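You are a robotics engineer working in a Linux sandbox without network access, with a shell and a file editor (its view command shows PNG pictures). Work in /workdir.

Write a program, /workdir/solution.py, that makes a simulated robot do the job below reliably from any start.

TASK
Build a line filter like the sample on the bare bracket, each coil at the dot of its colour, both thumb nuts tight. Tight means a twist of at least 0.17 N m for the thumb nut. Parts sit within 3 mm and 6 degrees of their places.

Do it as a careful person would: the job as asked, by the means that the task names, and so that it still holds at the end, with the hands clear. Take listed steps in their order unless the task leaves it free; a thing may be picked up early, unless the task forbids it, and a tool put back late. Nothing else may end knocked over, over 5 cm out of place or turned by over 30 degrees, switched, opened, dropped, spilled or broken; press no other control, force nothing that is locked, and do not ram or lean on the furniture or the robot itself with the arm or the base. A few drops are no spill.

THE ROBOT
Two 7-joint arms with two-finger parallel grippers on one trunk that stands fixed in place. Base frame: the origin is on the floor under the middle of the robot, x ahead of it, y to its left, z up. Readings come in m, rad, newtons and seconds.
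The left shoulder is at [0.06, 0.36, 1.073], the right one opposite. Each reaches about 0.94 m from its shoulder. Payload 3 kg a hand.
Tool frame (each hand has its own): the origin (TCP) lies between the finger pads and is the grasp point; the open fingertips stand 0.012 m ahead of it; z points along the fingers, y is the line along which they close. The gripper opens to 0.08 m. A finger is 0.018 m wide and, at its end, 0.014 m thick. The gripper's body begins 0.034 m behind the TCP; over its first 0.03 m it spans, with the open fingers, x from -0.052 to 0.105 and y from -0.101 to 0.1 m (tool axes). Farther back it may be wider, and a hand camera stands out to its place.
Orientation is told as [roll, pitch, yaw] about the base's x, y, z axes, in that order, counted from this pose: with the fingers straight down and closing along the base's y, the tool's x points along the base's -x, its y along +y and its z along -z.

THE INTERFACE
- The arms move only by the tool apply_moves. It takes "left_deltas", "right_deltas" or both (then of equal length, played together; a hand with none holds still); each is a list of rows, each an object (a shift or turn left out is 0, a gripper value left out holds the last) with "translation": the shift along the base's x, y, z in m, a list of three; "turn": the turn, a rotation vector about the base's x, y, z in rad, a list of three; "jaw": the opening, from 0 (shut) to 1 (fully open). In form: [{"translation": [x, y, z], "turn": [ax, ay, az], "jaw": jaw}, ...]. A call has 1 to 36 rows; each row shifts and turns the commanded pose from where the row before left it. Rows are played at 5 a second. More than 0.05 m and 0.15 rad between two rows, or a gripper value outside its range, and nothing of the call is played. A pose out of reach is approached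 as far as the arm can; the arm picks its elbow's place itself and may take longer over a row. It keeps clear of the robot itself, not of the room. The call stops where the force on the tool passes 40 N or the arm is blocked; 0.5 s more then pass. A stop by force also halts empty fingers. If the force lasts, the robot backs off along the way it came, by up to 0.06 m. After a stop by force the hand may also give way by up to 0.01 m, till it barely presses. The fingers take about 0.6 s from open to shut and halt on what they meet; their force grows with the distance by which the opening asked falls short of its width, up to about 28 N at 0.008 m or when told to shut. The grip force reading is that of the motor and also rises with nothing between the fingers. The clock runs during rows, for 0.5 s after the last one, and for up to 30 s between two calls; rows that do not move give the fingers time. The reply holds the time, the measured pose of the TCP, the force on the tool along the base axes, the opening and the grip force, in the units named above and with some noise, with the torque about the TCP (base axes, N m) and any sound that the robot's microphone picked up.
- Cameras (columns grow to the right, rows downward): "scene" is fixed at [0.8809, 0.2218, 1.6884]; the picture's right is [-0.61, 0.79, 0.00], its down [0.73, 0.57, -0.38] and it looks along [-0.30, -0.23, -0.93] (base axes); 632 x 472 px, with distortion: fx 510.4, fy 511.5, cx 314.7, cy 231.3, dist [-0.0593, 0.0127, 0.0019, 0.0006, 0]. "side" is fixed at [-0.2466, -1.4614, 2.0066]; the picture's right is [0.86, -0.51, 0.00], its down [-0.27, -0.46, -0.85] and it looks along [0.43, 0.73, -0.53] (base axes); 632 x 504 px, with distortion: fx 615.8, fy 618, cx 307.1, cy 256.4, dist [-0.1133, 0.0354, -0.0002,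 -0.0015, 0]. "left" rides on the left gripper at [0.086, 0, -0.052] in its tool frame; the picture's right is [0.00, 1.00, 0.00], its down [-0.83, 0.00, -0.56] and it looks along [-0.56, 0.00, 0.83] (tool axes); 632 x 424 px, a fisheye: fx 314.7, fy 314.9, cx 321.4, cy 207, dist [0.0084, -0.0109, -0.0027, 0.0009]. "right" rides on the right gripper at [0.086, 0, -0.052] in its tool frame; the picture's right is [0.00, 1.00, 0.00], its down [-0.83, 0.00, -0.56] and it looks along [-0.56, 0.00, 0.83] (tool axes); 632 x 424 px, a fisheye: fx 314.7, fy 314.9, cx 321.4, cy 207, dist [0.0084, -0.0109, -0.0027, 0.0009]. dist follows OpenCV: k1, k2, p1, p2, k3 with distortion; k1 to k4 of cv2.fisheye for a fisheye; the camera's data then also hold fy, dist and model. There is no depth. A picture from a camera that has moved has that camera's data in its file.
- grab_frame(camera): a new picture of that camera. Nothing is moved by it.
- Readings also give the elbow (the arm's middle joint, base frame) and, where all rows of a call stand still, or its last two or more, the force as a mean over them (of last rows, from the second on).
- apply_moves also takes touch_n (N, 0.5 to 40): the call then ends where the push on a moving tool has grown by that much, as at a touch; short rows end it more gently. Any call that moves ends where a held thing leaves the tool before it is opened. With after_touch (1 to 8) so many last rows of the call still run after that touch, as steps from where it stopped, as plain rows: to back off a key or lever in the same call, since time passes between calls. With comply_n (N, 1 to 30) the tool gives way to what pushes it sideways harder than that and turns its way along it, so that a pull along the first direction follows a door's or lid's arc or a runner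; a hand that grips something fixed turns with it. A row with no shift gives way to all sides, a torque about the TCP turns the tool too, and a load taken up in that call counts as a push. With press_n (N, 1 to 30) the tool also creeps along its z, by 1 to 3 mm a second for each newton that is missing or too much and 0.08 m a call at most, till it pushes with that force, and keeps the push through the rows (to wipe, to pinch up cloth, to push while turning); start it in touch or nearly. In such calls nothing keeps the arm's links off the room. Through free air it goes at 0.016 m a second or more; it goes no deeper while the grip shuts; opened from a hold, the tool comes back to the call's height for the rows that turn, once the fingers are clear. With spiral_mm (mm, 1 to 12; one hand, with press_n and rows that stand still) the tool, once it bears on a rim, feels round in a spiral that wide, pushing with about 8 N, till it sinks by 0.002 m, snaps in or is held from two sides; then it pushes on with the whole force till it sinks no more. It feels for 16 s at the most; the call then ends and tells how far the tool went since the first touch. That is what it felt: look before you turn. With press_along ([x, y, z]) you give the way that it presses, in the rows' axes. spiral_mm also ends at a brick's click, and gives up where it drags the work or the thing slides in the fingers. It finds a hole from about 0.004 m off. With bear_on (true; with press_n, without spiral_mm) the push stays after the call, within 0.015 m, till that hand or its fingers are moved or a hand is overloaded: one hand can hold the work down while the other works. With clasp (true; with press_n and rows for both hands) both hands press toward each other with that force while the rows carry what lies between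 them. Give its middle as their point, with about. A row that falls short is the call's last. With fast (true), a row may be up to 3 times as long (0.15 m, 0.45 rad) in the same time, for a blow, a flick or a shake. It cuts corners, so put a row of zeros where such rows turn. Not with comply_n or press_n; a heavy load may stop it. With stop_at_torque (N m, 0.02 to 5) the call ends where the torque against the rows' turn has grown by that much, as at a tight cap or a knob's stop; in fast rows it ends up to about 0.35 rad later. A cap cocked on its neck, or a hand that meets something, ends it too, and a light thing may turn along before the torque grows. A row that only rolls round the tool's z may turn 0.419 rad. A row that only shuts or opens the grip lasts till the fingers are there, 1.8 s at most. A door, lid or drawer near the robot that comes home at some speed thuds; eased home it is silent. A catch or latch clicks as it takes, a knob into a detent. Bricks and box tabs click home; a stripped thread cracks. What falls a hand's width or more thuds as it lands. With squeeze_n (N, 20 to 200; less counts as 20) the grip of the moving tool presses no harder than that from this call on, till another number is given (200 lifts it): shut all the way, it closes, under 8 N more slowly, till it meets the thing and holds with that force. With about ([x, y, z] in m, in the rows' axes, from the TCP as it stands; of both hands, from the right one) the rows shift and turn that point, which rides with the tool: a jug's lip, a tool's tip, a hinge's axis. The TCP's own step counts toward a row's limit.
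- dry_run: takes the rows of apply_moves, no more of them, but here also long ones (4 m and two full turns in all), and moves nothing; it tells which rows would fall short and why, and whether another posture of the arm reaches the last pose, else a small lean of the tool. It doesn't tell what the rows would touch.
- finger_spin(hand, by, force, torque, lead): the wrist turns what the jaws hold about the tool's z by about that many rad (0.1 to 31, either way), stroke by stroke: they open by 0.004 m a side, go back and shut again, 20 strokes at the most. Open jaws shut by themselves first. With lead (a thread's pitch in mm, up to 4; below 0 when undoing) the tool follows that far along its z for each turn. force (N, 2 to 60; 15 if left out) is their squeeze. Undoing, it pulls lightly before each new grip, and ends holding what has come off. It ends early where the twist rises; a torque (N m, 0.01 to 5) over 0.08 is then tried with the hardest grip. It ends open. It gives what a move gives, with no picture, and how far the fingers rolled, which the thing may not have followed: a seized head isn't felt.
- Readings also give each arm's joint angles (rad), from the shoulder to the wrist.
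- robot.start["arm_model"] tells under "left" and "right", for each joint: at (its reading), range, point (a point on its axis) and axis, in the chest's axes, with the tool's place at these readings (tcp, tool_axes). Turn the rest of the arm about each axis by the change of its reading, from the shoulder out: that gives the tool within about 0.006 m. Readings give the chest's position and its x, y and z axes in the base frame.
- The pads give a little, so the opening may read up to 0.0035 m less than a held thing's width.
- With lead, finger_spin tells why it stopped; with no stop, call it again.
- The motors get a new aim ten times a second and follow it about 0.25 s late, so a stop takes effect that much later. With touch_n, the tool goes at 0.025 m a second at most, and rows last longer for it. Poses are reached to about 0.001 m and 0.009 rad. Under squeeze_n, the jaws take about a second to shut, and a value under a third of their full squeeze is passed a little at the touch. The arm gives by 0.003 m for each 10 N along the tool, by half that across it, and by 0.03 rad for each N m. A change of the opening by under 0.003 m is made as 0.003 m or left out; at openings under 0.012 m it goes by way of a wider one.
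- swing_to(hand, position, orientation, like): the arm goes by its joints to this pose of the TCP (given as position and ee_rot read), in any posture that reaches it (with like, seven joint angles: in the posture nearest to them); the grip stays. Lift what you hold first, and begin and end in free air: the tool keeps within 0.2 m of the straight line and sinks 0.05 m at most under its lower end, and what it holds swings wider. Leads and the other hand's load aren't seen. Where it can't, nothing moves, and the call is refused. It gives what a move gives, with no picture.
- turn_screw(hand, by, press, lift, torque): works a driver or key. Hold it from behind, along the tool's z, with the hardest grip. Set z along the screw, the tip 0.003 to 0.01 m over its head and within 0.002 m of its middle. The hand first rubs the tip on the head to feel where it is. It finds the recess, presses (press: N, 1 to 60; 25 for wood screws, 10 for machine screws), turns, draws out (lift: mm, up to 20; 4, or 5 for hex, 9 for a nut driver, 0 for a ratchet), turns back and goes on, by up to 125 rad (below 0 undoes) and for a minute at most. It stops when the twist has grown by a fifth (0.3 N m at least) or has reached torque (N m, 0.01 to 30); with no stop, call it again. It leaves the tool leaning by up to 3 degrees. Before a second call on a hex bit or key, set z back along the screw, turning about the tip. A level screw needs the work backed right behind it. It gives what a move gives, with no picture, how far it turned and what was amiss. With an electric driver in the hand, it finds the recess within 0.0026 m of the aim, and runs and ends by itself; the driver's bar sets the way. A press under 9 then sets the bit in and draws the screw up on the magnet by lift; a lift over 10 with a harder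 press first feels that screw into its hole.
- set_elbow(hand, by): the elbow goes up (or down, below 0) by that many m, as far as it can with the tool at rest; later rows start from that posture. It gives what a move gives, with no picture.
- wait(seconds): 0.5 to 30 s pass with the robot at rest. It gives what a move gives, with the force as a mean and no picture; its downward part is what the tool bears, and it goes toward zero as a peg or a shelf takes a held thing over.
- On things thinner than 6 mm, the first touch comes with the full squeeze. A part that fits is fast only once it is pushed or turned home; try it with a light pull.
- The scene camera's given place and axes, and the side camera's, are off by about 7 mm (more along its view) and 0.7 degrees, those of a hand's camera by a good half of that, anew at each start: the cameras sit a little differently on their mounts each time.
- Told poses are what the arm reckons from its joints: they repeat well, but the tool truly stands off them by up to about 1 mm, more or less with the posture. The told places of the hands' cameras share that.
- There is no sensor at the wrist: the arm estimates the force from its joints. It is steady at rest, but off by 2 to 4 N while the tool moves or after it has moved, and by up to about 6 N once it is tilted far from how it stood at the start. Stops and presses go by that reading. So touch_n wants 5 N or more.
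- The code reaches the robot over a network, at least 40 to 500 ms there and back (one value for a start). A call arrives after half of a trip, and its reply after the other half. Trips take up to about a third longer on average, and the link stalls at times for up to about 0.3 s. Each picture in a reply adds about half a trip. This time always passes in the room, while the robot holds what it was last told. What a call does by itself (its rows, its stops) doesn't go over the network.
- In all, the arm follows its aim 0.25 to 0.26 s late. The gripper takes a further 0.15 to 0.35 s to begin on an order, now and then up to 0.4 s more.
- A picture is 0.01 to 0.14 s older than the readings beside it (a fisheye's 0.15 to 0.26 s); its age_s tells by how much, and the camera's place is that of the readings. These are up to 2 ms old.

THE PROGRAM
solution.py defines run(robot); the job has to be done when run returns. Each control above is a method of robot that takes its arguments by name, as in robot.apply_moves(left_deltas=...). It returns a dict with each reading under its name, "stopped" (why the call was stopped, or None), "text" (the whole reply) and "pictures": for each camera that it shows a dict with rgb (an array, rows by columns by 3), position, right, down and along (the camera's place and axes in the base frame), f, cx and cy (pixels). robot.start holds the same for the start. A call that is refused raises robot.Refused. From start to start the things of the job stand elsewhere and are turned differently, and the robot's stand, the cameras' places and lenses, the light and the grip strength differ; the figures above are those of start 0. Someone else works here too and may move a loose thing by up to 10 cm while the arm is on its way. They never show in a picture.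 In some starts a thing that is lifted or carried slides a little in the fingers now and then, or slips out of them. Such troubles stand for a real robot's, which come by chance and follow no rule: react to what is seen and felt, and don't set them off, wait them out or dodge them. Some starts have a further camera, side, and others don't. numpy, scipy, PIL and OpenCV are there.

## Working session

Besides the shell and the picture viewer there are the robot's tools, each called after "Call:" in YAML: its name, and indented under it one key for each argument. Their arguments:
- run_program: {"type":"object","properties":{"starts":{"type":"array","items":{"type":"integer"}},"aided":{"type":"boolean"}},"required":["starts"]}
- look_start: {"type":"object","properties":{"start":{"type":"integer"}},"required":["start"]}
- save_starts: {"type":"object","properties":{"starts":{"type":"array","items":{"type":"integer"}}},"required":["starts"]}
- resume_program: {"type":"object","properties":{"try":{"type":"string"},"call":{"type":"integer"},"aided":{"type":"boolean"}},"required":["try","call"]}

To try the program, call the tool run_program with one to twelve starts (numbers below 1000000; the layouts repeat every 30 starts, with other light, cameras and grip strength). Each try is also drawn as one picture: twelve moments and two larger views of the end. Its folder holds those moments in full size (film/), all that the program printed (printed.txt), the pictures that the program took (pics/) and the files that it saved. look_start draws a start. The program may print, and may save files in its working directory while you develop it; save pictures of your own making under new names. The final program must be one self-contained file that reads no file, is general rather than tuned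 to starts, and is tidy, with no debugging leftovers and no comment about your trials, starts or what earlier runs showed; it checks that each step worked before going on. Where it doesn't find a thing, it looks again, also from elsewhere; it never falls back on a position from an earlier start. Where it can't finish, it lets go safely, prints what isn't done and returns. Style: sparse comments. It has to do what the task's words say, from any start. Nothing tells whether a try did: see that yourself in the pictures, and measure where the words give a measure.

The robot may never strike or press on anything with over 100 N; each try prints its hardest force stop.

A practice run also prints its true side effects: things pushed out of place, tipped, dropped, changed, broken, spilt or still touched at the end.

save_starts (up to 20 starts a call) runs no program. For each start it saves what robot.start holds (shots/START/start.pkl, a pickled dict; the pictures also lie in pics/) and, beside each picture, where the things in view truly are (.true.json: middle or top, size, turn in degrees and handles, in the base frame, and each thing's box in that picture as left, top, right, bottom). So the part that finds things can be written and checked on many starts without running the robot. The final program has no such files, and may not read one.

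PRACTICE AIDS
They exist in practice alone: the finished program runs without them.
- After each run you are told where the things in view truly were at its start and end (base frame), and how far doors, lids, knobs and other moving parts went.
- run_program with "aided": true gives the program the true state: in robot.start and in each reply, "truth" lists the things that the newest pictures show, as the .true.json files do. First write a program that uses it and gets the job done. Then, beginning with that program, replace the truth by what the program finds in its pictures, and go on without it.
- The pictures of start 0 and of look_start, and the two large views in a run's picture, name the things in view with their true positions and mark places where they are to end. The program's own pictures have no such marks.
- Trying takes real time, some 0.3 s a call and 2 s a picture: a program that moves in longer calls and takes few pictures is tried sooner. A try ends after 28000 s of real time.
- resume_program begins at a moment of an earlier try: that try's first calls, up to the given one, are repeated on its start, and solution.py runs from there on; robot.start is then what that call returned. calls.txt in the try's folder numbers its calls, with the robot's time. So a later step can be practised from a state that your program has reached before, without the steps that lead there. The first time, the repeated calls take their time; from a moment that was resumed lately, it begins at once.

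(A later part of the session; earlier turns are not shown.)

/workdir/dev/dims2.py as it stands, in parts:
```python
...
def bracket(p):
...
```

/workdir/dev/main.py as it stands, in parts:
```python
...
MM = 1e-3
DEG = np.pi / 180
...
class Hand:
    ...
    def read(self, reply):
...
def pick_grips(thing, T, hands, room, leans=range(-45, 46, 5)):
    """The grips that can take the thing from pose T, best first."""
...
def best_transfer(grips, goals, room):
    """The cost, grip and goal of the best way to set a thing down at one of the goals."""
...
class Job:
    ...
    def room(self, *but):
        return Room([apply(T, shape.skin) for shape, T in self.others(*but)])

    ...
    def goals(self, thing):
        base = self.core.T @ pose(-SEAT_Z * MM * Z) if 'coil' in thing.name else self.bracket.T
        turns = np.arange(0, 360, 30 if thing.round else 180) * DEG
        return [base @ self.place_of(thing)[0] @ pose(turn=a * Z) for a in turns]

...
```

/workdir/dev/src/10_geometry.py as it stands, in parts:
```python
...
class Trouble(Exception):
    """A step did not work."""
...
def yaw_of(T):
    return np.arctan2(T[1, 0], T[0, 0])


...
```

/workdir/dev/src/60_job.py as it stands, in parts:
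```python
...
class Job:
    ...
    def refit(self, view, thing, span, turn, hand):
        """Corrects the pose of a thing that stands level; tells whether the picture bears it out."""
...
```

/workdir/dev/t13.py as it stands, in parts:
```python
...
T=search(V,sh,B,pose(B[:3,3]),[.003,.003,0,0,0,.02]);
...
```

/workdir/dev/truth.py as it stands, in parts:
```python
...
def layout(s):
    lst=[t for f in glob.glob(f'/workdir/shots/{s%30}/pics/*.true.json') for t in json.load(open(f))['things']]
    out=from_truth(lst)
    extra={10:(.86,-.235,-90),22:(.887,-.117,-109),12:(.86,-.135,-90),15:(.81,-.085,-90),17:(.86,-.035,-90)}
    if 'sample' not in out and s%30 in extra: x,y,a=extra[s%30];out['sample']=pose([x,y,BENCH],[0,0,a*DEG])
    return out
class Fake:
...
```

```bash
cd /workdir/dev && cat src/60_job.py; cat wrap.py truth.py data.py t15.py build.sh; cat ../solution.py
```

```text
# ---------------------------------------------------------------- the job

SURVEY = [(0, 0.3, 0.32, 0.72), (0, -0.3, 0.36, 0.72), (-1.4, 0.55, 0.3, 0.7), (1.4, 0.55, 0.3, 0.7)]
PECKS = np.array([(0, 0), (0, 0), *ring(0.45, corners=4), (0, 0), *ring(0.8, corners=8), *ring(1.3, corners=10)]) * MM


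class Job:
    def __init__(self, robot):
        self.robot = robot
        self.hands = [Hand(robot, 'left'), Hand(robot, 'right')]
        self.things = make_things()
        self.bracket, self.core = self.things['bracket'], self.things['core']
        self.built = []
        self.red_side = -1
        self.spots = []

    def others(self, *but):
        return [(t.shape, t.T) for t in self.things.values() if t.T is not None and t not in but]

    def room(self, *but):
        return Room([apply(T, shape.skin) for shape, T in self.others(*but)])

    # ------------------------------------------------------------ moving about

    def clear_height(self, hand, T, gap, room):
        """The lowest height at which the hand and its load pass safely at T."""
        points = hand.hull(T, gap)
        if hand.load:
            points = np.vstack([points, hand.load.cloud(T @ hand.held)])
        loose = [t.cloud()[:, 2].max() for t in self.things.values() if t.grips and t.T is not None and t not in self.built]
        floor = max([BENCH + 0.03, *loose])
        return T[2, 3] + 0.012 - min(room.headroom(points)[2], points[:, 2].min() - floor)

    def travel(self, hand, T, jaw=None):
        """Takes the hand to T, low over the bench but over everything on it."""
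        for other in self.hands:
            if other is not hand and T is not hand.rest and not other.is_at(other.rest, 0.02, 0.2):
                self.travel(other, other.rest)
        stride = 0.025 if hand.load else 0.04
        room, way = self.room(), [hand.aim, *hand.between(hand.aim, T, stride)]
        gap = max(hand.gap, jaw or 0)
        need = maximum_filter1d([self.clear_height(hand, P, gap, room) for P in way], 3)
        need = np.maximum(need, [P[2, 3] for P in way])
        need = np.minimum(np.maximum.accumulate(need), np.maximum.accumulate(need[::-1])[::-1])
        way = [shifted(P, (z - P[2, 3]) * Z) for P, z in zip(way, need)]
        hand.go(way[0], *way, way[-1], T, stride=1.1 * stride, jaw=jaw)

    # ------------------------------------------------------------ looking

    def survey(self):
        views = []
        for hand, y in zip(self.hands, (0.29, -0.08)):
            own = []
            for heading, pitch, distance, x in SURVEY:
                hand.go(camera_on([x, y, BENCH], distance, heading, pitch), jaw=OPEN)
                own.append(hand.look())
            portrait = copy.copy(own[0])
            portrait.rgb, portrait.fields = np.median([v.rgb for v in own], 0).astype(np.uint8), {}
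            hand.mount, hand.bench, good = calibrate(own, portrait, (0.7, y))
            hand.go(hand.rest)
            views += own
        return views

    def refit(self, view, thing, span, turn, hand):
        """Corrects the pose of a thing that stands level; tells whether the picture bears it out."""
        others = self.others(thing) + ([(hand.load.shape, view.tool @ hand.held)] if hand.load else [])
        T = thing.T if thing in self.built else shifted(thing.T, (hand.bench - thing.cloud()[:, 2].min()) * Z)
        T = search([view], thing.shape, T, pose(T[:3, 3]), [span, span, 0, 0, 0, turn * (not thing.round)], others)
        T = refine([view], thing.shape, T, pose(T[:3, 3]), [2 * MM, 2 * MM, 0.35 * MM, 1e-4, 1e-4, 0.03], others)
        score, count = edge_score([view], thing.shape, T, others)
        if score < 0.4 or count < 25:
            return False
        change = T @ inv(thing.T)
        for moved in [thing, *self.built] if thing is self.bracket else [thing]:
            moved.T = change @ moved.T
        return True

    def refit_load(self, view, hand):
        """Measures how the load sits in the fingers, where it may have slid."""
        shape, T, others = hand.load.shape, view.tool @ hand.held, self.others()
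        guesses = [T, search([view], shape, shifted(T, -5 * MM * Z), view.tool, [MM, 0, 6 * MM, 0, 0, 0], others),
                   search([view], shape, shifted(T, -4 * MM * Z), view.tool, [4 * MM, 0, 7 * MM, 0, 0.25, 0], others)]
        fits = [refine([view], shape, guess, view.tool, [MM, 0.5 * MM, MM, 0.01, 0.02, 0.01], others) for guess in guesses]
        scores = [edge_score([view], shape, fit, others)[0] - doubt for fit, doubt in zip(fits, (0, 0.04, 0.08))]
        if max(scores) < 0.4:
            raise Trouble(f'cannot tell how the {hand.load.name} sits in the fingers')
        hand.held = inv(view.tool) @ fits[np.argmax(scores)]

    def look_at_bracket(self, hand, T):
        """Measures the bracket, and the load, from beside the tool pose T."""
        room = self.room()
        poses = [shifted(T, (T[:3, :3] @ offset) * [1, 1, 0]) for offset in
                 np.array([(-30, 40, 0), (-30, -40, 0), (0, 45, 0), (0, -45, 0), (-30, 0, 0), (0, 0, 0)]) * MM]
        height = self.clear_height(hand, T, hand.gap, room)
        poses = [shifted(P, (max(height, self.clear_height(hand, P, hand.gap, room)) - P[2, 3]) * Z) for P in poses]
        for P in [P for P in poses if hand.reaches(P)][:2]:
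            self.travel(hand, P)
            view = hand.look()
            if hand.load:
                self.refit_load(view, hand)
            if self.refit(view, self.bracket, 5 * MM, 0.05, hand):
                return view
        raise Trouble('the bracket is not where it was')

    # ------------------------------------------------------------ picking and placing

    def place_of(self, thing):
        """The thing's place in the bracket's frame, and how far above it the part meets what guides it."""
        x, z, entry = {'core': (0, SEAT_Z, 4.6), 'yoke': (0, 72, 0), 'strap': (0, 80, 13.4),
                       'red coil': (self.red_side * LEG_X, 30, 42), 'green coil': (-self.red_side * LEG_X, 30, 42),
                       'first nut': (-STUD_X, 89, 10.4), 'second nut': (STUD_X, 89, 10.4)}[thing.name]
        return pose(np.array([x, 0, z]) * MM), entry * MM

    def goals(self, thing):
        base = self.core.T @ pose(-SEAT_Z * MM * Z) if 'coil' in thing.name else self.bracket.T
        turns = np.arange(0, 360, 30 if thing.round else 180) * DEG
        return [base @ self.place_of(thing)[0] @ pose(turn=a * Z) for a in turns]

    def pick(self, thing, grip):
        hand = grip.hand
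        self.travel(hand, shifted(thing.T @ grip.tool, 0.05 * Z), grip.opening)
        if not self.refit(hand.look(), thing, 5 * MM, 0.08, hand):
            raise Trouble(f'the {thing.name} is not where it was')
        T = thing.T @ grip.tool
        hand.go(shifted(T, 0.05 * Z), shifted(T, 0.018 * Z), stride=0.015)
        hand.move(T, stride=4 * MM, touch_n=8)
        if not hand.is_at(T):
            raise Trouble(f'something is in the way at the {thing.name}')
        hand.set_jaw(0)
        if not -3.5 * MM < hand.gap - grip.width < 1.5 * MM:
            raise Trouble(f'no good hold on the {thing.name}')
        hand.load, hand.held = thing, inv(grip.tool)
        hand.held[:3, 3] += (inv(hand.T) @ T)[:3, 3] * [1, 0, 1]
        thing.T = None
        hand.go(shifted(T, 0.015 * Z), stride=5 * MM)

    def feel_in(self, hand, seat, entry, depth):
        """Taps about the expected spot until the load sinks past its entry."""
        span = hand.load.shape.skin[:, 0].max() * 0.8
        points = apply(hand.held, [-span * X, span * X])
        hand.go(shifted(seat, (hand.aim[2, 3] - seat[2, 3]) * Z), shifted(seat, (entry + 3 * MM) * Z), stride=0.015)
        for offset in PECKS:
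            above = shifted(seat, [*offset, entry + 2.5 * MM])
            hand.move(above)
            hand.settle(above, points, 0.25 * MM)
            hand.move(shifted(hand.aim, -(depth + 4 * MM) * Z), stride=1.5 * MM, touch_n=6)
            if hand.T[2, 3] < seat[2, 3] + entry - depth + 0.5 * MM:
                return
        raise Trouble(f'the {hand.load.name} does not go on')

    def lower(self, hand, seat):
        """Lowers the load until it rests, at the height of seat."""
        for _ in range(4):
            hand.move(shifted(hand.aim, (seat[2, 3] - hand.aim[2, 3] - MM) * Z), stride=2 * MM, touch_n=10)
            if hand.T[2, 3] < seat[2, 3] + 2 * MM:
                return
            hand.go(shifted(hand.T, 2 * MM * Z))
        raise Trouble(f'the {hand.load.name} does not go down')

    def let_go(self, hand, gap):
        thing = hand.load
        thing.T, hand.load = hand.T @ hand.held, None
        hand.set_jaw(gap)

    def mount(self, thing):
        room = self.room(thing)
        _, grip, goal = best_transfer(pick_grips(thing, thing.T, self.hands, room, *[[0]] * thing.round), self.goals(thing), room)
        if not grip:
            raise Trouble('no grip')
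        hand, entry = grip.hand, self.place_of(thing)[1]
        self.pick(thing, grip)
        view = self.look_at_bracket(hand, goal @ grip.tool)
        if 'coil' in thing.name and not self.refit(view, self.core, 2 * MM, 0.03, hand):
            raise Trouble('the core is not in its seat')
        goal = min(self.goals(thing), key=lambda T: norm(rotvec(T @ inv(goal))))
        seat = goal @ inv(hand.held)
        self.feel_in(hand, seat, entry, min(2.5 * MM, entry - 2 * MM))
        if thing.round:
            return hand, grip, goal, seat
        self.lower(hand, seat)
        self.let_go(hand, grip.release)
        thing.T = goal
        self.built.append(thing)
        hand.go(shifted(hand.aim, 0.03 * Z), stride=0.01)
        view = self.look_at_bracket(hand, hand.aim)
        if not self.refit(view, thing, 3 * MM, 0.05, hand):
            raise Trouble(f'the {thing.name} is not in its place')
"""dev wrapper: logs and traces"""
import sys,pickle,copy,os,traceback,functools; sys.path.insert(0,'/workdir/dev')
from truth import *
import main
LOG=[];STATE={}
def fmt(T,F=None):
    if F is not None: T=inv(F)@T
    return f"{(T[:3,3]*1e3).round(2)}{(rotvec(T)/DEG).round(1)}"
class Spy:
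    def __init__(s,r): s.r=r;s.start=r.start;s.n=0;s.t=0;s.last=None
    def __getattr__(s,k):
        f=getattr(s.r,k)
        def g(**a):
            d=f(**a);s.n+=1;s.t=d.get('time_s',s.t);s.last=d
            if d.get('stopped') and 'as much as was asked' not in d['stopped']: note('STOP',k,d['stopped'][:120])
            return d
        return g
TR=open('trace.txt','w') if 'runs' in os.getcwd() or not os.getcwd().startswith('/workdir/dev') else sys.stdout
def note(*a):
    r=STATE.get('robot');print(f'[{r.n} {r.t:.0f}s]' if r else '',*a,file=TR,flush=True)
def around(cls,name):
    def deco(fn):
        old=getattr(cls,name);setattr(cls,name,lambda *a,**k: fn(old,*a,**k))
    return deco
@around(Hand,'look')
def _(old,h):
    v=old(h);c=copy.copy(v);c.fields={};j=STATE['job']
    LOG.append(dict(tag=sys._getframe(2).f_code.co_name+' '+(h.load.name if h.load else ''),hand=h.side,view=c,n=STATE['robot'].n,truth=STATE['robot'].last.get('truth'),W={n:None if t.T is None else t.T.copy() for n,t in j.things.items()},load=h.load and h.load.name,held=None if h.held is None else h.held.copy()))
    v.idx=len(LOG)-1;return v
@around(Job,'refit')
def _(old,j,v,th,span,turn,h):
    T=th.T.copy();ok=old(j,v,th,span,turn,h);oth=j.others(th)+([(h.load.shape,v.tool@h.held)] if h.load else [])
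    note(f'  #{v.idx} refit',th.name,ok,fmt(th.T,T),np.round(edge_score([v],th.shape,th.T,oth),2),'inB '+fmt(th.T,j.bracket.T) if th in j.built else '');return ok
@around(Job,'refit_load')
def _(old,j,v,h):
    T=h.held.copy();old(j,v,h);note(f'  #{v.idx} load',((h.held-T)[:3,3]*1e3).round(2),(rotvec(h.held@inv(T))/DEG).round(1),np.round(edge_score([v],h.load.shape,v.tool@h.held,j.others()),2))
@around(Job,'pick')
def _(old,j,th,g):
    note('PICK',th.name,g.hand.side,'cost',round(g.cost,1),'at',(g.tool[:3,3]*1e3).round(),'w',g.width,'lean',round(np.degrees(np.arccos(-(th.T@g.tool)[2,2].clip(-1,1)))));old(j,th,g);note('  gap',g.hand.gap)
@around(Hand,'move')
def _(old,h,*st,**k):
    s=old(h,*st,**k);f=sys._getframe(2)
    if 'touch_n' in k and 'seat' in f.f_locals and h.load: 
        S=f.f_locals['seat']@h.held;note('   ',f.f_code.co_name,'stop' if s else 'free',(((h.T@h.held)-S)[:3,3]*1e3).round(2),(rotvec(h.T@h.held@inv(S))/DEG).round(1),h.force)
    return s
def save(j): pickle.dump(dict(log=LOG,W={n:t.T for n,t in j.things.items()},mounts={h.side:(h.mount,h.bench) for h in j.hands}),open('log.pkl','wb'))
def begin(robot):
    r=Spy(robot);STATE['robot']=r;j=Job(r);STATE['job']=j;return j
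def checkpoint(j,name):
    r=STATE['robot'];rs=[(o,o.robot) for o in (j,*j.hands)]
    for o,_ in rs:o.robot=None
    pickle.dump(j,open(f'job_{name}.pkl','wb'))
    for o,x in rs:o.robot=x
    note('CHECKPOINT',name,'call',r.n)
def restore(robot,path):
    r=Spy(robot);STATE['robot']=r;j=pickle.load(open(path,'rb'));STATE['job']=j
    for o in (j,*j.hands):o.robot=r
    return j
import pickle,json,glob,sys
sys.path.insert(0,'/workdir/dev')
from main import *
np.set_printoptions(suppress=True,linewidth=170)
NAMES={'filter bracket':'bracket','laminated core':'core','laminated yoke':'yoke','clamp strap':'strap','red filter coil':'red coil','green filter coil':'green coil','sample filter':'sample'}
def from_truth(lst):
    out={};nuts=[]
    for t in lst:
        T=pose([*t['centre'][:2],BENCH],[0,0,t['yaw']*DEG])
        if t['name']=='thumb nut':
            if all(norm(T[:3,3]-n[:3,3])>.005 for n in nuts): nuts.append(T)
        elif t['name'] in NAMES: out[NAMES[t['name']]]=T
    out.update(zip(('first nut','second nut'),nuts));return out
def layout(s):
    lst=[t for f in glob.glob(f'/workdir/shots/{s%30}/pics/*.true.json') for t in json.load(open(f))['things']]
    out=from_truth(lst)
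    extra={10:(.86,-.235,-90),22:(.887,-.117,-109),12:(.86,-.135,-90),15:(.81,-.085,-90),17:(.86,-.035,-90)}
    if 'sample' not in out and s%30 in extra: x,y,a=extra[s%30];out['sample']=pose([x,y,BENCH],[0,0,a*DEG])
    return out
class Fake:
    def __init__(s,n): s.start=pickle.load(open(f'/workdir/shots/{n}/start.pkl','rb'))
from truth import *
import t7
def fix(v):
    middle=v.rgb[40:300:4,140:500:4].reshape(-1,3);v.white=np.median(middle[middle[:,1]>=np.median(middle[:,1])],0);v.fields={};return v
def surveys(pat='*'):
    M=pickle.load(open('/workdir/dev/mounts3.pkl','rb'))
    for d in sorted(glob.glob(f'/workdir/runs/{pat}')):
        run=d.split('/')[-1];s=int(run.split('start')[1])
        if run[:3]=='005':
            G=[t7.load(s,h,(0,1,3,7)) for h in('left','right')]
            for g,h in zip(G,('left','right')):
                for v in g:v.set_mount(M[s,h][0])
            yield run,s,G,layout(s)
        elif run[:3]>='009' and glob.glob(d+'/log.pkl'):
            D=pickle.load(open(d+'/log.pkl','rb'));G=[[fix(e['view']) for e in D['log'][:8] if e['hand']==h] for h in('left','right')]
            for g,h in zip(G,('left','right')):
                for v in g:v.set_mount(D['mounts'][h][0])
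            L=layout(s)
            if D['log'][0].get('truth'):L={**L,**{k:v for k,v in from_truth([t for e in D['log'][:8] for t in e['truth']]).items() if 'nut' not in k}}
            yield run,s,G,L
from data import *
import time
W=make_things()
for run,s,G,L in surveys(sys.argv[1]):
    O=Overview(G);t=time.time();out=[]
    for n in('sample','bracket','core','red coil','green coil','yoke','strap','first nut'):
        th=W[n];C=O.candidates(th.shape,np.eye(4),0.01 if th.round else 2*np.pi if n in('sample','bracket') else np.pi,6 if n not in('sample','bracket') else 2)
        R=[O.confirm(th,T,()) for T in C];tr=[L.get(n)] if not th.round else [L['first nut'],L['second nut']]
        good=[any(T is not None and norm((T-r[2])[:2,3])<.004 for T in tr) for r in R]
        f=[r for r,g in zip(R,good) if not g];f=max(f,key=lambda r:r[0]*(.3+r[1])) if f else (0,0)
        out.append(n[:4]+' '+','.join(f'{i}:{r[0]:.2f}/{r[1]:.2f}' for i,(r,g) in enumerate(zip(R,good)) if g)+f' x{f[0]:.2f}/{f[1]:.2f} |')
    print(run[4:],*out,round(time.time()-t))
#!/bin/sh
cd /workdir/dev; cat src/*.py > main.py
import sys; sys.path.insert(0,'/workdir/dev')
from wrap import *
def run(robot):
    j=begin(robot)
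    try:
        V=j.survey();L=from_truth(robot.start['truth']+[t for e in LOG for t in e['truth']][::-1])
        for n in L: j.things[n].T=L[n]
        for n in('core','red coil','green coil','yoke','strap'):
            j.mount(j.things[n]);checkpoint(j,n)
    except Trouble as e: note('TROUBLE',e);print(e)
    finally: save(j)
```

View /workdir/start0/pics/000_scene.png

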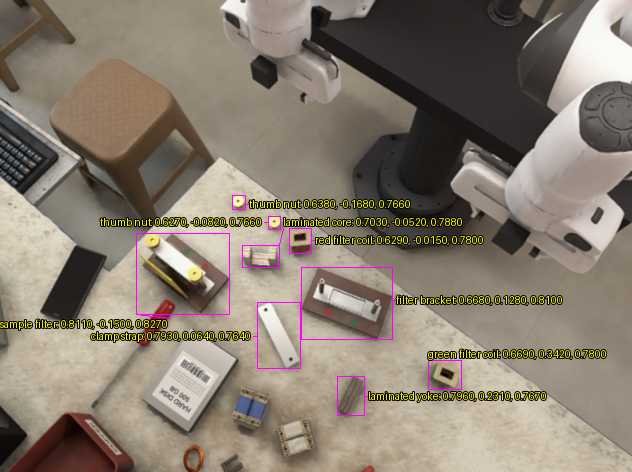

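```bash
cd /workdir && cat runs/010_start15/trace.txt; ls runs/010_start15 runs/010_start15/film; cat dev/sh.py dev/draw.py dev/mont.py; cat start0/pics/000_scene.true.json 2>/dev/null | head -c 1500; ls shots/0/pics
```

```text
[26 54s] PICK core left cost 0.8 at [-23.   0.  53.] w 0.022 lean 0
[29 60s]   #8 refit core True [ 0.31 -0.64  0.11][-0.  -0.   0.4] [  0.75 177.  ] 
[33 67s]   gap 0.0218
[36 72s]   #9 load [ 0.04 -0.16  0.12] [0.1 0.3 0.2] [ 0.69 85.  ]
[36 72s]   #9 refit bracket True [ 1.03 -1.09 -0.16][-0. -0.  0.] [  0.75 440.  ] 
[43 82s]     feel_in free [0.03 0.63 0.77] [-0.2 -0.1  0.3] [ 0.   0.  -2.4]
[44 84s]     lower free [0.1  0.63 0.52] [-0.1 -0.1  0.3] [-1.1  0.1  2.8]
[49 91s]   #10 refit bracket True [-0.04 -0.33  0.22][ 0. -0. -0.] [  0.72 274.  ] 
[49 91s]   #10 refit core True [-0.71 -0.2   0.21][-0.  -0.   0.3] [  0.61 246.  ] inB [-0.71 -0.2  16.21][-0.  -0.   0.3]
[49 91s] CHECKPOINT core call 49
[49 91s] PICK red coil left cost 0.0 at [ 0. -0. 40.] w 0.04 lean 0
[52 96s]   #11 refit red coil True [ 0.36 -0.96 -0.01][-0.  -0.  -0.5] [  0.8 139. ] 
[56 103s]   gap 0.0396
[59 109s]   #12 load [ 0.23 -0.07 -0.62] [ 0.1  0.2 -0. ] [  0.72 115.  ]
[59 109s]   #12 refit bracket True [-0.05  0.26 -0.26][-0. -0.  0.] [  0.68 334.  ] 
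[59 109s]   #12 refit core True [ 0.03 -0.01  0.08][ 0.   0.  -0.1] [  0.58 273.  ] inB [-0.68 -0.21 16.3 ][0.  0.  0.2]
[64 117s]     feel_in free [-0.19  0.35 37.61] [-0.2  0.2  0.1] [ 0.   0.  -0.6]
[65 121s]     lower free [ 0.1  -0.01  0.31] [-0.2  0.   0.1] [-0.7  1.1  3.7]
[70 129s]   #13 refit bracket True [0.1  0.31 0.21][ 0. -0.  0.] [  0.69 243.  ] 
[70 129s]   #13 refit red coil True [-0.83  0.16  0.13][ 0.  -0.  -0.3] [  0.76 104.  ] inB [-25.51  -0.14  30.43][ 0.  -0.  -0.1]
[70 129s] CHECKPOINT red coil call 70
[70 129s] PICK green coil left cost 0.0 at [-0.  0. 40.] w 0.04 lean 0
[73 133s]   #14 refit green coil True [-0.29  0.68  0.26][ 0.  -0.   0.1] [  0.79 139.  ] 
[77 140s]   gap 0.0396
[80 145s]   #15 load [ 0.3  -0.06  0.01] [0.1 0.1 0.1] [  0.79 115.  ]
[80 145s]   #15 refit bracket True [-0.35 -0.38 -0.11][-0.   0.   0.2] [  0.77 188.  ] 
[80 145s]   #15 refit core True [ 0.19  0.79 -0.13][-0. -0. -1.] [  0.63 189.  ] inB [-0.49  0.58 16.17][ 0.  -0.  -0.8]
[88 156s]     feel_in free [-0.16  0.46 37.47] [ 0.1  0.1 -0.1] [ 1.  -0.5 -1. ]
[89 162s]     lower free [-0.08  0.44  0.07] [ 0.2  0.1 -0.1] [-1.4  1.3  4. ]
[94 168s]   #16 refit bracket True [-0.23 -0.26 -0.05][-0.  -0.   0.1] [  0.72 103.  ] 
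[94 168s]   #16 refit green coil True [-0.41 -0.07 -0.16][ 0.  -0.  -0.3] [ 0.79 92.  ] inB [23.92  0.31 30.01][  0.   -0.  178.9]
[94 168s] CHECKPOINT green coil call 94
[94 168s] TROUBLE no grip
runs/010_start15:
calls.txt
film
film.png
job_core.pkl
job_green coil.pkl
job_red coil.pkl
log.pkl
pics
printed.txt
solution.py
trace.txt

runs/010_start15/film:
00_0s.png
01_11s.png
02_32s.png
03_47s.png
04_59s.png
05_70s.png
06_88s.png
07_100s.png
08_114s.png
09_129s.png
10_154s.png
11_169s.png
import sys;from draw import *;from mont import mont
d=pickle.load(open(f'/workdir/runs/{sys.argv[1]}/log.pkl','rb'));log=d['log']
if len(sys.argv)==2: print([(i,e['tag']) for i,e in enumerate(log)]);sys.exit()
crop=eval(sys.argv[5]) if len(sys.argv)>5 else (0,0,632,424);ims=[]
for i in eval(sys.argv[2]):
    im=np.ascontiguousarray(log[i]['view'].rgb[::-1,::-1,::-1][crop[1]:crop[3],crop[0]:crop[2]])
    im=cv2.resize(im,None,fx=float(sys.argv[4]),fy=float(sys.argv[4]),interpolation=cv2.INTER_CUBIC)
    cv2.putText(im,f"{i} {log[i]['tag']}",(3,12),0,0.45,(255,0,255),1); ims.append(im)
mont(ims,int(sys.argv[3]),'v.png')
from truth import *
def overlay(view,items,scale=4,pad=25,size=None,plain=False):
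    """items: (shape,T[,others]); crop about the first"""
    allp=[view.edges(*it)[1] for it in items]
    c=view.project(apply(items[0][1],items[0][0].skin))
    lo=c.min(0)-pad;hi=c.max(0)+pad
    if size is not None: m=(lo+hi)/2;lo=m-size/2;hi=m+size/2
    lo=np.floor(lo);w,h=(hi-lo).astype(int)
    M=np.array([[scale,0,-lo[0]*scale+(scale-1)/2],[0,scale,-lo[1]*scale+(scale-1)/2]],float)
    im=cv2.warpAffine(np.ascontiguousarray(view.rgb[...,::-1]),M,(int(w*scale),int(h*scale)),flags=cv2.INTER_CUBIC)
    if not plain:
      for k,p in enumerate(allp):
        for q in p:
            u=(q-lo)*scale+(scale-1)/2
            cv2.circle(im,(int(u[0]*16),int(u[1]*16)),14,[(255,0,255),(255,255,0),(0,255,0),(0,0,255)][k%4],-1,cv2.LINE_AA,4)
    return np.ascontiguousarray(im[::-1,::-1])
import cv2,sys,numpy as np
def mont(ims,cols,out,scale=1):
    ims=[cv2.imread(i) if isinstance(i,str) else i for i in ims]
    ims=[cv2.resize(i,None,fx=scale,fy=scale,interpolation=cv2.INTER_CUBIC if scale>1 else cv2.INTER_AREA) for i in ims]
    h=max(i.shape[0] for i in ims);w=max(i.shape[1] for i in ims)
    rows=(len(ims)+cols-1)//cols
    M=np.zeros((rows*h,cols*w,3),np.uint8)
    for k,i in enumerate(ims):
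        M[k//cols*h:k//cols*h+i.shape[0],k%cols*w:k%cols*w+i.shape[1]]=i
    cv2.imwrite(out,M)
if __name__=='__main__':
    mont(sys.argv[4:],int(sys.argv[1]),sys.argv[3],float(sys.argv[2]))
000_left.json
000_left.png
000_left.true.json
000_right.json
000_right.png
000_right.true.json
000_scene.json
000_scene.png
000_scene.true.json
000_side.json
000_side.png
000_side.true.json
```

```bash
cd /workdir/dev && cat t13.py t14.py | head -60; sh build.sh; cat > t16.py <<'E'
from truth import *
for s in range(30):
    j=Job(Fake(s));L=layout(s)
    for n in L:j.things[n].T=L[n]
    out=[]
    for n in('core','red coil','green coil','yoke','strap','first nut','second nut'):
        th=j.things[n];room=j.room(th)
        G=pick_grips(th,th.T,j.hands,room,*[[0]]*th.round)
        c,g,goal=best_transfer(G,j.goals(th),room)
        if g: out.append(f"{g.hand.side[0]}{round(np.degrees(np.arccos(-(th.T@g.tool)[2,2].clip(-1,1)))):<2d}:{c:.1f}")
        else: out.append('STAGE  ' if G else 'NOPICK ')
        th.T=goal if g else j.goals(th)[0];j.built.append(th)
    print(s,j.bracket.T[:2,3].round(2),round(yaw_of(j.bracket.T)/DEG),*out)
E
time python3 t16.py
```

```text
from draw import *;from mont import mont
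d=pickle.load(open('../runs/009_start15/log.pkl','rb'));W=make_things();e=d['log'][9];v=e['view'];B=d['W']['bracket'];sh=W['bracket'].shape
oth=[(W['core'].shape,v.tool@e['held'])]
V=[x['view'] for x in d['log'][:4]]
for x in V: x.set_mount(d['mounts']['left'][0])
T=search(V,sh,B,pose(B[:3,3]),[.003,.003,0,0,0,.02]);
for _ in range(2):T=refine(V,sh,T,pose(T[:3,3]),[.002,.002,.002,1e-4,1e-4,.03])
print('survey',T[:3,3]*1e3,yaw_of(T)/DEG,yaw_of(B)/DEG)
T6=B
for _ in range(3):T6=refine([v],sh,T6,pose(T6[:3,3]),[.002,.002,.002,.02,.02,.03],oth)
print('6dof',T6[:3,3]*1e3,rotvec(T6@inv(B))/DEG,edge_score([v],sh,T6,oth))
mont([overlay(v,[(sh,T,oth)],scale=3,size=300)[:,250:750],overlay(v,[(sh,T6,oth)],scale=3,size=300)[:,250:750]],2,'v.png')
from draw import *
import main
W=make_things()
sets=[]
for run in('009_start15','009_start2','009_start4','008_start9','008_start18','007_start3'):
    d=pickle.load(open(f'../runs/{run}/log.pkl','rb'));m=d['mounts']['left'][0] if 'mounts' in d else d['mount']
    V=[x['view'] for x in d['log'][:4]]
    for x in V: x.set_mount(m)
    sets.append((run,V,layout(int(run.split('start')[1])),[e['view'] for e in d['log'][9:10]] if '009' in run else [e['view'] for e in d['log'] if e['tag']=='bracket'][::2],d))
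for g in(1,1.6,2.2):
  print('gamma',g)
  for run,V,L,C,d in sets:
    out=[]
    def G(v):
        v=copy.copy(v);v.fields={};v.rgb=(255*(v.rgb/255.)**g).astype(np.float32);return v
    for n in('bracket','core','green coil'):
        sh=W[n].shape;T=search(V,sh,L[n],L[n],[.003,.003,0,0,0,.03]);V2=[G(v) for v in V]
        for _ in range(2):T=refine(V2,sh,T,pose(T[:3,3]),[.002,.002,.002,1e-4,1e-4,.03])
        r=[]
        for v in V2:
            P,uv,al=v.edges(sh,T)
            if len(P):
                nr,off,w,b=v.nearest_edges(uv,al,1.);r+=list((off*b)[(w>.5)&(abs(off)<1.2)])
        zs=[]
        for v in V2+([G(c) for c in C] if n=='bracket' else []):
            T1=T
            for _ in range(2):T1=refine([v],sh,T1,pose(T1[:3,3]),[.004,.004,.004,1e-4,1e-4,.03])
            zs.append((T1-T)[2,3]*1e3)
        out.append(f'{n[:4]} b={np.median(r):.2f} dz={np.mean(zs[:4]):.2f} {np.round(zs[4:],1) if n=="bracket" else ""}')
    print(' ',run,*out)
0 [0.67 0.13] 106 l0 :0.8 l0 :0.5 l0 :0.4 l0 :0.0 l0 :4.4 l0 :0.4 l0 :0.8
1 [0.61 0.23] -103 l0 :0.8 l0 :1.0 l0 :0.4 r5 :0.9 l0 :1.4 l0 :0.4 l0 :0.4
2 [0.62 0.17] -178 l0 :0.8 l0 :0.4 l0 :0.4 l0 :0.4 l0 :2.3 l0 :0.4 l0 :0.4
3 [0.67 0.24] -89 l0 :0.8 l0 :0.4 l0 :0.9 l0 :0.0 l0 :1.4 l0 :0.4 l0 :0.4
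4 [0.68 0.14] 20 l0 :0.8 l0 :0.4 l0 :0.4 l5 :1.3 l0 :1.4 r0 :0.4 l0 :1.1
5 [0.6  0.25] -93 l0 :0.8 l0 :0.4 l0 :0.4 l20:4.0 l0 :1.8 l0 :0.4 r0 :0.4
6 [0.68 0.15] -89 l0 :0.8 l0 :0.8 l0 :0.4 l15:2.2 NOPICK  l0 :0.4 r0 :0.4
7 [0.68 0.05] -97 l0 :0.8 r0 :0.4 l0 :0.4 r0 :0.0 l5 :5.0 r0 :0.5 l0 :0.4
8 [0.72 0.16] -73 l0 :0.8 l0 :0.4 l5 :1.5 l10:2.2 NOPICK  l0 :0.4 l0 :0.5
9 [0.62 0.04] 79 l0 :0.8 STAGE   l0 :0.8 STAGE   l0 :1.4 r0 :0.4 l0 :0.4
10 [0.77 0.01] -83 l0 :1.0 r0 :1.0 l0 :1.2 r0 :1.1 l0 :2.0 STAGE   NOPICK 
11 [0.67 0.18] -92 l0 :0.8 l0 :0.4 STAGE   l15:3.5 l0 :1.4 l0 :2.6 l0 :0.4
12 [0.72 0.11] -87 l0 :0.8 l0 :0.4 l0 :0.4 STAGE   NOPICK  STAGE   r0 :0.7
13 [0.72 0.21] 68 NOPICK  l0 :0.4 l0 :0.4 r20:3.4 l30:7.4 l0 :0.4 STAGE  
14 [0.65 0.21] -100 l0 :1.1 l15:3.3 l0 :0.4 l0 :0.4 l0 :1.4 l0 :0.4 l0 :0.4
15 [0.68 0.21] -77 l0 :0.8 l0 :0.4 l0 :0.4 l0 :0.0 l0 :2.7 l0 :0.4 l0 :0.4
16 [0.69 0.1 ] 98 STAGE   r5 :1.5 l0 :0.4 r0 :0.0 l0 :3.4 l0 :0.4 STAGE  
17 [0.72 0.23] -84 l0 :0.8 l0 :0.4 STAGE   l0 :0.2 NOPICK  l0 :0.4 l0 :0.4
18 [0.61 0.09] -82 l0 :1.1 r0 :0.4 l0 :0.4 r0 :0.4 l0 :1.8 r0 :0.4 l0 :0.4
19 [0.67 0.15] -96 l0 :0.8 r0 :0.4 STAGE   r15:2.5 l5 :2.5 l0 :1.2 r0 :0.4
20 [0.68 0.07] -85 l0 :0.8 r0 :0.4 l0 :0.7 r0 :0.1 NOPICK  l0 :0.4 r0 :0.4
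21 [0.64 0.05] -92 r0 :1.4 l0 :0.4 l0 :0.4 STAGE   l0 :1.4 r0 :0.4 r0 :0.8
22 [0.75 0.04] 95 l0 :0.8 r5 :2.1 l0 :0.8 r0 :0.7 NOPICK  r0 :0.4 STAGE  
23 [0.7  0.14] -84 l0 :0.8 l0 :0.4 l0 :0.4 STAGE   l35:8.6 l0 :0.4 r0 :1.3
24 [0.65 0.09] -84 l0 :0.8 r0 :0.4 l5 :1.7 l5 :1.2 l0 :1.4 r0 :0.4 r0 :0.4
25 [0.73 0.11] 81 l0 :0.8 l0 :0.6 l0 :0.4 l0 :0.6 NOPICK  r0 :0.6 STAGE  
26 [0.66 0.19] -93 l0 :0.8 l0 :0.4 l0 :0.4 l0 :0.6 r20:4.7 l0 :0.4 NOPICK 
27 [0.68 0.12] -3 l0 :0.8 l0 :0.4 l0 :0.4 NOPICK  l0 :1.4 r0 :0.4 STAGE  
28 [0.62 0.16] -87 l0 :0.8 l20:4.8 l0 :0.4 l0 :0.4 l25:5.2 l0 :0.4 l0 :0.4
29 [0.6  0.03] -88 r0 :0.8 r0 :0.4 l0 :0.4 r0 :0.0 l0 :1.4 r0 :0.4 r0 :0.4
real	0m37.216s
user	0m37.093s
sys	0m0.160s
```

```bash
cd /workdir/dev && python3 - <<'E'
p='src/60_job.py';s=open(p).read()
s=s.replace("""        if not self.refit(view, thing, 3 * MM, 0.05, hand):
            raise Trouble(f'the {thing.name} is not in its place')""","""        self.refit(view, thing, 3 * MM, 0.05, hand)""")
s=s.replace("""        if 'coil' in thing.name and not self.refit(view, self.core, 2 * MM, 0.03, hand):
            raise Trouble('the core is not in its seat')
""","""        if 'coil' in thing.name:
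            self.refit(view, self.core, 2 * MM, 0.03, hand)
""")
open(p,'w').write(s)
E
sh build.sh
```

```text
(no output)
```

Call:
run_program:
  starts: [0,14,18]
  aided: true

```text
start 0: the program ran to its end; ended at 238 s after 152 calls; force stops 0; side effects: wj core is still touched; picture: runs/011_start0/film.png
truly, at the start (base frame, m): filter bracket middle [0.668, 0.128, 0.81], turned 106.0 degrees; laminated core middle [0.703, -0.052, 0.788], turned -56.0 degrees; laminated yoke middle [0.796, 0.231, 0.767], turned 10.0 degrees; clamp strap middle [0.793, 0.064, 0.764], turned -114.0 degrees; red filter coil middle [0.629, -0.015, 0.78], turned 44.0 degrees; green filter coil middle [0.669, 0.342, 0.78], turned 13.0 degrees; thumb nut middle [0.627, -0.082, 0.766], turned 76.0 degrees; thumb nut middle [0.638, -0.168, 0.766], turned 42.0 degrees; sample filter middle [0.811, -0.15, 0.827], turned -89.0 degrees
truly, at the end (base frame, m): filter bracket middle [0.668, 0.127, 0.81], turned 107.0 degrees; laminated core middle [0.668, 0.128, 0.807], turned -74.0 degrees; laminated yoke middle [0.796, 0.231, 0.767], turned 10.0 degrees; clamp strap middle [0.793, 0.064, 0.764], turned -114.0 degrees; red filter coil middle [0.629, -0.015, 0.78], turned 44.0 degrees; green filter coil middle [0.669, 0.342, 0.78], turned 13.0 degrees; thumb nut middle [0.627, -0.082, 0.766], turned 76.0 degrees; thumb nut middle [0.638, -0.168, 0.766], turned 42.0 degrees; copper coil middle [0.902, 0.19, 0.778], turned -125.0 degrees; choke core middle [0.906, 0.203, 0.778], turned -125.0 degrees; choke core middle [0.915, 0.108, 0.778], turned -70.0 degrees; copper coil middle [0.915, 0.121, 0.778], turned -70.0 degrees; copper coil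 middle [0.916, 0.211, 0.778], turned -125.0 degrees; copper coil middle [0.923, 0.098, 0.778], turned -70.0 degrees; steel yoke middle [0.931, 0.185, 0.778], turned -125.0 degrees; steel yoke middle [0.944, 0.119, 0.778], turned -70.0 degrees
the core does not go on

start 14: the program ran to its end; ended at 137 s after 75 calls; force stops 0; side effects: wj red coil is still touched; picture: runs/011_start14/film.png
truly, at the start (base frame, m): filter bracket middle [0.651, 0.212, 0.81], turned -100.0 degrees; laminated core middle [0.562, 0.289, 0.788], turned -94.0 degrees; laminated yoke middle [0.778, 0.088, 0.767], turned 50.0 degrees; clamp strap middle [0.766, 0.299, 0.764], turned -102.0 degrees; red filter coil middle [0.644, 0.057, 0.78], turned 14.0 degrees; green filter coil middle [0.745, 0.411, 0.78], turned 165.0 degrees; thumb nut middle [0.586, -0.037, 0.766], turned 153.0 degrees; thumb nut middle [0.602, -0.087, 0.766], turned -151.0 degrees; sample filter middle [0.745, -0.042, 0.827], turned -79.0 degrees; mobile phone middle [0.912, -0.206, 0.765], turned -71.0 degrees
truly, at the end (base frame, m): filter bracket middle [0.651, 0.212, 0.81], turned -100.0 degrees; laminated core middle [0.65, 0.213, 0.804], turned -100.0 degrees; laminated yoke middle [0.778, 0.088, 0.767], turned 50.0 degrees; clamp strap middle [0.766, 0.299, 0.764], turned -102.0 degrees; red filter coil middle [0.654, 0.235, 0.834], turned 80.0 degrees; green filter coil middle [0.745, 0.411, 0.78], turned 165.0 degrees; thumb nut middle [0.586, -0.037, 0.766], turned 153.0 degrees; thumb nut middle [0.602, -0.087, 0.766], turned -151.0 degrees; copper coil middle [0.852, 0.29, 0.778], turned -125.0 degrees; choke core middle [0.865, 0.208, 0.778], turned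 -70.0 degrees; choke core middle [0.856, 0.303, 0.778], turned -125.0 degrees; copper coil middle [0.865, 0.221, 0.778], turned -70.0 degrees; copper coil middle [0.873, 0.198, 0.778], turned -70.0 degrees; copper coil middle [0.866, 0.311, 0.778], turned -125.0 degrees; steel yoke middle [0.881, 0.285, 0.778], turned -125.0 degrees; steel yoke middle [0.894, 0.219, 0.778], turned -70.0 degrees
the red coil does not go down

start 18: the program ran to its end; ended at 320 s after 158 calls; force stops 0; side effects: none; picture: runs/011_start18/film.png
truly, at the start (base frame, m): filter bracket middle [0.614, 0.089, 0.81], turned -82.0 degrees; laminated core middle [0.642, 0.237, 0.788], turned -11.0 degrees; laminated yoke middle [0.759, -0.063, 0.767], turned -68.0 degrees; clamp strap middle [0.742, 0.035, 0.764], turned 142.0 degrees; red filter coil middle [0.619, -0.093, 0.78], turned 120.0 degrees; green filter coil middle [0.754, 0.139, 0.78], turned -1.0 degrees; thumb nut middle [0.641, -0.179, 0.766], turned 37.0 degrees; thumb nut middle [0.567, -0.212, 0.766], turned -59.0 degrees; sample filter middle [0.747, -0.21, 0.827], turned -94.0 degrees; copper coil middle [0.852, 0.14, 0.778], turned -125.0 degrees; choke core middle [0.856, 0.153, 0.778], turned -125.0 degrees; copper coil middle [0.866, 0.161, 0.778], turned -125.0 degrees; steel yoke middle [0.881, 0.135, 0.778], turned -125.0 degrees; copper coil middle [0.865, 0.071, 0.778], turned -70.0 degrees; choke core middle [0.865, 0.058, 0.778], turned -70.0 degrees; copper coil middle [0.873, 0.048, 0.778], turned -70.0 degrees
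truly, at the end (base frame, m): filter bracket middle [0.614, 0.089, 0.81], turned -82.0 degrees; laminated core middle [0.614, 0.089, 0.804], turned -81.0 degrees; laminated yoke middle [0.615, 0.089, 0.839], turned 98.0 degrees; clamp strap middle [0.615, 0.088, 0.845], turned 98.0 degrees; red filter coil middle [0.611, 0.112, 0.81], turned 99.0 degrees; green filter coil middle [0.618, 0.065, 0.81], turned -81.0 degrees; thumb nut middle [0.641, -0.179, 0.766], turned 37.0 degrees; thumb nut middle [0.567, -0.212, 0.766], turned -59.0 degrees; choke core middle [0.865, 0.058, 0.778], turned -70.0 degrees; copper coil middle [0.865, 0.071, 0.778], turned -70.0 degrees; copper coil middle [0.852, 0.14, 0.778], turned -125.0 degrees; choke core middle [0.856, 0.153, 0.778], turned -125.0 degrees; copper coil middle [0.873, 0.048, 0.778], turned -70.0 degrees; copper coil middle [0.866, 0.161, 0.778], turned -125.0 degrees; steel yoke middle [0.881, 0.135, 0.778], turned -125.0 degrees; steel yoke middle [0.894, 0.069, 0.778], turned -70.0 degrees
```

```bash
cd /workdir && cat runs/011_start0/trace.txt; cat runs/011_start14/trace.txt | tail -16; tail -32 runs/011_start18/trace.txt
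```

```text
[26 56s] PICK core left cost 0.8 at [-23.  -0.  53.] w 0.022 lean 0
[29 64s]   #8 refit core True [ 0.37 -0.88  0.47][-0.  -0.  -0.3] [  0.73 173.  ] 
[33 71s]   gap 0.0219
[36 76s]   #9 load [ 0.18 -0.01 -0.25] [-0.   0.1 -0.1] [ 0.71 77.  ]
[36 76s]   #9 refit bracket True [-1.16  0.65  0.45][-0.   0.   0.2] [  0.78 387.  ] 
[39 82s]     feel_in stop [ 0.54 -0.01  5.03] [ 0.1  0.2 -0.1] [-0.3  1.5 -3.2]
[42 87s]     feel_in stop [-0.31  0.33  5.16] [-0.1 -0.  -0.1] [-0.3  1.1 -2.6]
[46 92s]     feel_in stop [ 0.72 -0.07  4.97] [0.1 0.1 0.2] [-0.6  1.1 -2.6]
[52 100s]     feel_in stop [0.46 0.24 5.14] [-0.  -0.1  0.2] [-0.4 -0.2 -2.5]
[55 105s]     feel_in stop [-0.44 -0.06  5.24] [-0.  -0.1  0.2] [ 0.3  0.3 -2.8]
[61 113s]     feel_in stop [0.29 0.18 5.01] [-0.1  0.2 -0.1] [ 0.1  1.5 -3.8]
[65 119s]     feel_in stop [0.19 0.18 5.11] [-0.1  0.2 -0.1] [-1.2  0.9 -3.3]
[73 130s]     feel_in stop [0.74 0.45 4.89] [0.3 0.1 0.1] [-0.1 -0.1 -3.4]
[78 136s]     feel_in stop [0.73 0.51 5.21] [ 0.  -0.2  0.1] [ 1.3  0.5 -2.4]
[82 142s]     feel_in stop [0.13 0.76 5.51] [-0.1  0.3  0.1] [ 1.7  0.1 -3.3]
[87 148s]     feel_in stop [-0.45  0.79  5.26] [-0.2  0.1 -0.2] [ 0.5  0.7 -2.3]
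[89 151s]     feel_in stop [-0.76  0.53  5.07] [ 0.1  0.  -0.1] [ 1.5  0.7 -1.4]
[94 158s]     feel_in stop [-0.16 -0.39  4.97] [ 0.1  0.1 -0.1] [ 0.4  1.2 -4. ]
[97 163s]     feel_in stop [-0.23 -0.84  5.11] [-0.  -0.   0.2] [ 0.5  1.  -3.3]
[105 174s]     feel_in stop [ 0.6  -0.45  4.97] [ 0.1 -0.1 -0.2] [ 0.   1.2 -4.2]
[109 179s]     feel_in stop [0.44 0.3  5.24] [-0.1 -0.   0.1] [-0.4  1.1 -2.1]
[117 190s]     feel_in stop [1.34 0.19 5.07] [ 0.1 -0.1  0.2] [-0.4  0.4 -2.6]
[122 197s]     feel_in stop [0.78 0.9  4.89] [ 0.3 -0.   0.2] [-0.2  0.7 -2.3]
[129 206s]     feel_in stop [-0.57  0.87  5.11] [-0.1  0.2 -0.3] [ 0.3 -0.3 -1.9]
[134 213s]     feel_in stop [-0.85  1.    5.31] [-0.   0.  -0.2] [ 0.3  0.2 -2. ]
[138 218s]     feel_in stop [-1.01  0.17  5.01] [ 0.  -0.1 -0. ] [ 0.4  0.6 -1.1]
[142 224s]     feel_in stop [-0.99 -0.48  4.81] [ 0.3 -0.  -0. ] [ 0.7  0.6 -0.8]
[144 227s]     feel_in stop [-0.07 -1.33  4.83] [ 0.2 -0.1 -0. ] [-0.1 -0.8 -1.1]
[147 231s]     feel_in stop [-0.24 -0.77  5.32] [-0.4  0.1 -0. ] [ 0.2  0.5 -2.3]
[152 238s]     feel_in stop [ 1.17 -0.49  4.81] [ 0.3 -0.  -0.1] [ 1.1 -0.2 -1.5]
[152 238s] TROUBLE the core does not go on
[46 84s]     lower free [-0.28  0.02  0.19] [ 0.1  0.1 -0. ] [-0.3  0.7  4.4]
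[51 91s]   #10 refit bracket True [ 0.01  0.07 -0.12][-0. -0. -0.] [  0.83 317.  ] 
[51 91s]   #10 refit core True [ 0.1  -0.34  0.22][-0.  -0.   0.1] [  0.59 252.  ] inB [ 0.1  -0.34 16.22][-0.  -0.   0.1]
[51 91s] CHECKPOINT core call 51
[51 91s] PICK red coil right cost 2.9 at [ 0.  0. 40.] w 0.04 lean 25
[55 102s]   #11 refit red coil True [-0.4   0.04 -0.06][ 0.  -0.  -0.3] [  0.73 139.  ] 
[59 110s]   gap 0.0397
[62 116s]   #12 load [ 0.5   0.03 -1.57] [-0.   4.1 -0. ] [  0.9 115. ]
[62 116s]   #12 refit bracket True [-0.97  0.95 -0.18][ 0.  -0.   0.2] [  0.8 156. ] 
[62 116s]   #12 refit core True [ 0.04 -0.07 -0.19][-0.  -0.   0.3] [  0.44 148.  ] inB [ 0.15 -0.42 16.03][-0.  -0.   0.4]
[67 124s]     feel_in free [-0.08 -0.12 38.26] [ 0.   0.  -0.1] [-0.9  2.1 -2. ]
[68 127s]     lower stop [ 0.1  -0.27 24.36] [-0.2  0.1 -0.2] [ 1.2  0.5 -1.9]
[70 130s]     lower stop [ 0.26 -0.08 24.66] [-0.2 -0.  -0.1] [ 1.1  0.2 -1. ]
[72 133s]     lower stop [ 0.16 -0.08 24.86] [-0.2 -0.  -0.1] [ 1.6  0.5 -1.9]
[74 136s]     lower stop [ 0.21  0.17 24.46] [-0.2  0.  -0.2] [ 2.3  1.1 -2.1]
[75 137s] TROUBLE the red coil does not go down
[87 174s] CHECKPOINT red coil call 87
[87 174s] PICK green coil left cost 0.0 at [-0. -0. 40.] w 0.04 lean 0
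[91 187s]   #14 refit green coil True [ 0.19 -0.06  0.07][0.  0.  0.7] [  0.79 142.  ] 
[95 196s]   gap 0.0395
[98 201s]   #15 load [ 0.18 -0.02 -0.13] [-0.1 -0.   0.1] [  0.82 117.  ]
[98 201s]   #15 refit bracket True [ 0.11 -0.59 -0.24][-0.  0. -0.] [  0.74 252.  ] 
[98 201s]   #15 refit core True [0.42 0.72 0.1 ][ 0.  -0.  -0.6] [  0.64 184.  ] inB [ 0.37  0.8  16.28][ 0.  -0.  -0.3]
[105 213s]     feel_in free [-0.62  0.33 38.25] [-0.   0.2 -0. ] [-0.4 -2.  -3.6]
[106 218s]     lower free [-0.12  0.33  0.05] [-0.   0.2 -0. ] [-1.5 -1.1 -2.7]
[111 225s]   #16 refit bracket True [-0.35  0.17  0.1 ][-0.   0.   0.1] [  0.66 139.  ] 
[111 225s]   #16 refit green coil True [ 0.23 -0.16 -0.05][-0.   0.   0.4] [  0.8 108. ] inB [24.6   0.5  30.23][0.  0.  0.1]
[111 225s] CHECKPOINT green coil call 111
[111 225s] PICK yoke right cost 0.4 at [ 0.  0. 14.] w 0.022 lean 0
[115 237s]   #17 refit yoke True [-0.41  0.32 -0.13][ 0. -0. -0.] [  0.66 110.  ] 
[119 245s]   gap 0.0217
[122 253s]   #18 load [ 0.23 -0.03 -0.26] [ 0.1  0.2 -0. ] [ 0.62 72.  ]
[122 253s]   #18 refit bracket True [0.2  0.13 0.02][-0. -0. -0.] [  0.73 221.  ] 
[128 263s]     feel_in free [0.55 0.05 0.22] [0.1 0.2 0.1] [ 0.4  0.6 -2.1]
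[129 264s]     lower free [0.65 0.05 0.22] [0.1 0.2 0. ] [0.  0.2 1.2]
[134 272s]   #19 refit bracket True [ 0.08  0.01 -0.12][ 0. -0. -0.] [  0.75 219.  ] 
[134 272s]   #19 refit yoke True [ 0.03 -0.42 -0.11][-0.   0.   0.1] [  0.5 133. ] inB [-0.03  0.42 71.89][   0.     0.  -179.9]
[134 272s] CHECKPOINT yoke call 134
[134 272s] PICK strap left cost 0.4 at [ 0. -0. 13.] w 0.029 lean 0
[138 285s]   #20 refit strap True [ 0.02  0.19 -0.12][ 0. -0.  0.] [  0.74 142.  ] 
[142 293s]   gap 0.0285
[145 298s]   #21 load [-0.16 -0.03  2.48] [-0.  -0.8 -0. ] [  0.73 104.  ]
[145 298s]   #21 refit bracket True [ 0.32 -0.25  0.18][ 0. -0. -0.] [  0.7 180. ] 
[152 310s]     feel_in free [-0.04  0.54  9.43] [-0.3 -0.1  0.1] [-0.9 -1.  -3.3]
[153 312s]     lower free [ 0.29 -0.47  0.13] [-0.3 -0.2  0.1] [-0.6 -1.8 -0.9]
[158 319s]   #22 refit bracket True [ 0.07 -0.1  -0.19][-0.   0.   0.1] [  0.68 159.  ] 
[158 319s]   #22 refit strap True [-0.51 -0.3   0.01][-0.  -0.  -0.2] [  0.75 123.  ] inB [ 0.51  0.3  80.01][  0.   -0.  179.8]
[158 319s] CHECKPOINT strap call 158
```

```bash
cd /workdir/dev && ls ../runs/011_start0/film ../runs/011_start14/film; python3 -c "
import cv2
a=cv2.imread('../runs/011_start0/film.png');print(a.shape)
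"
```

```text
../runs/011_start0/film:
00_0s.png
01_22s.png
02_41s.png
03_56s.png
04_75s.png
05_92s.png
06_111s.png
07_132s.png
08_156s.png
09_175s.png
10_208s.png
11_238s.png

../runs/011_start14/film:
00_0s.png
01_11s.png
02_26s.png
03_37s.png
04_52s.png
05_63s.png
06_74s.png
07_86s.png
08_101s.png
09_114s.png
10_128s.png
11_137s.png
(1000, 1280, 3)
```

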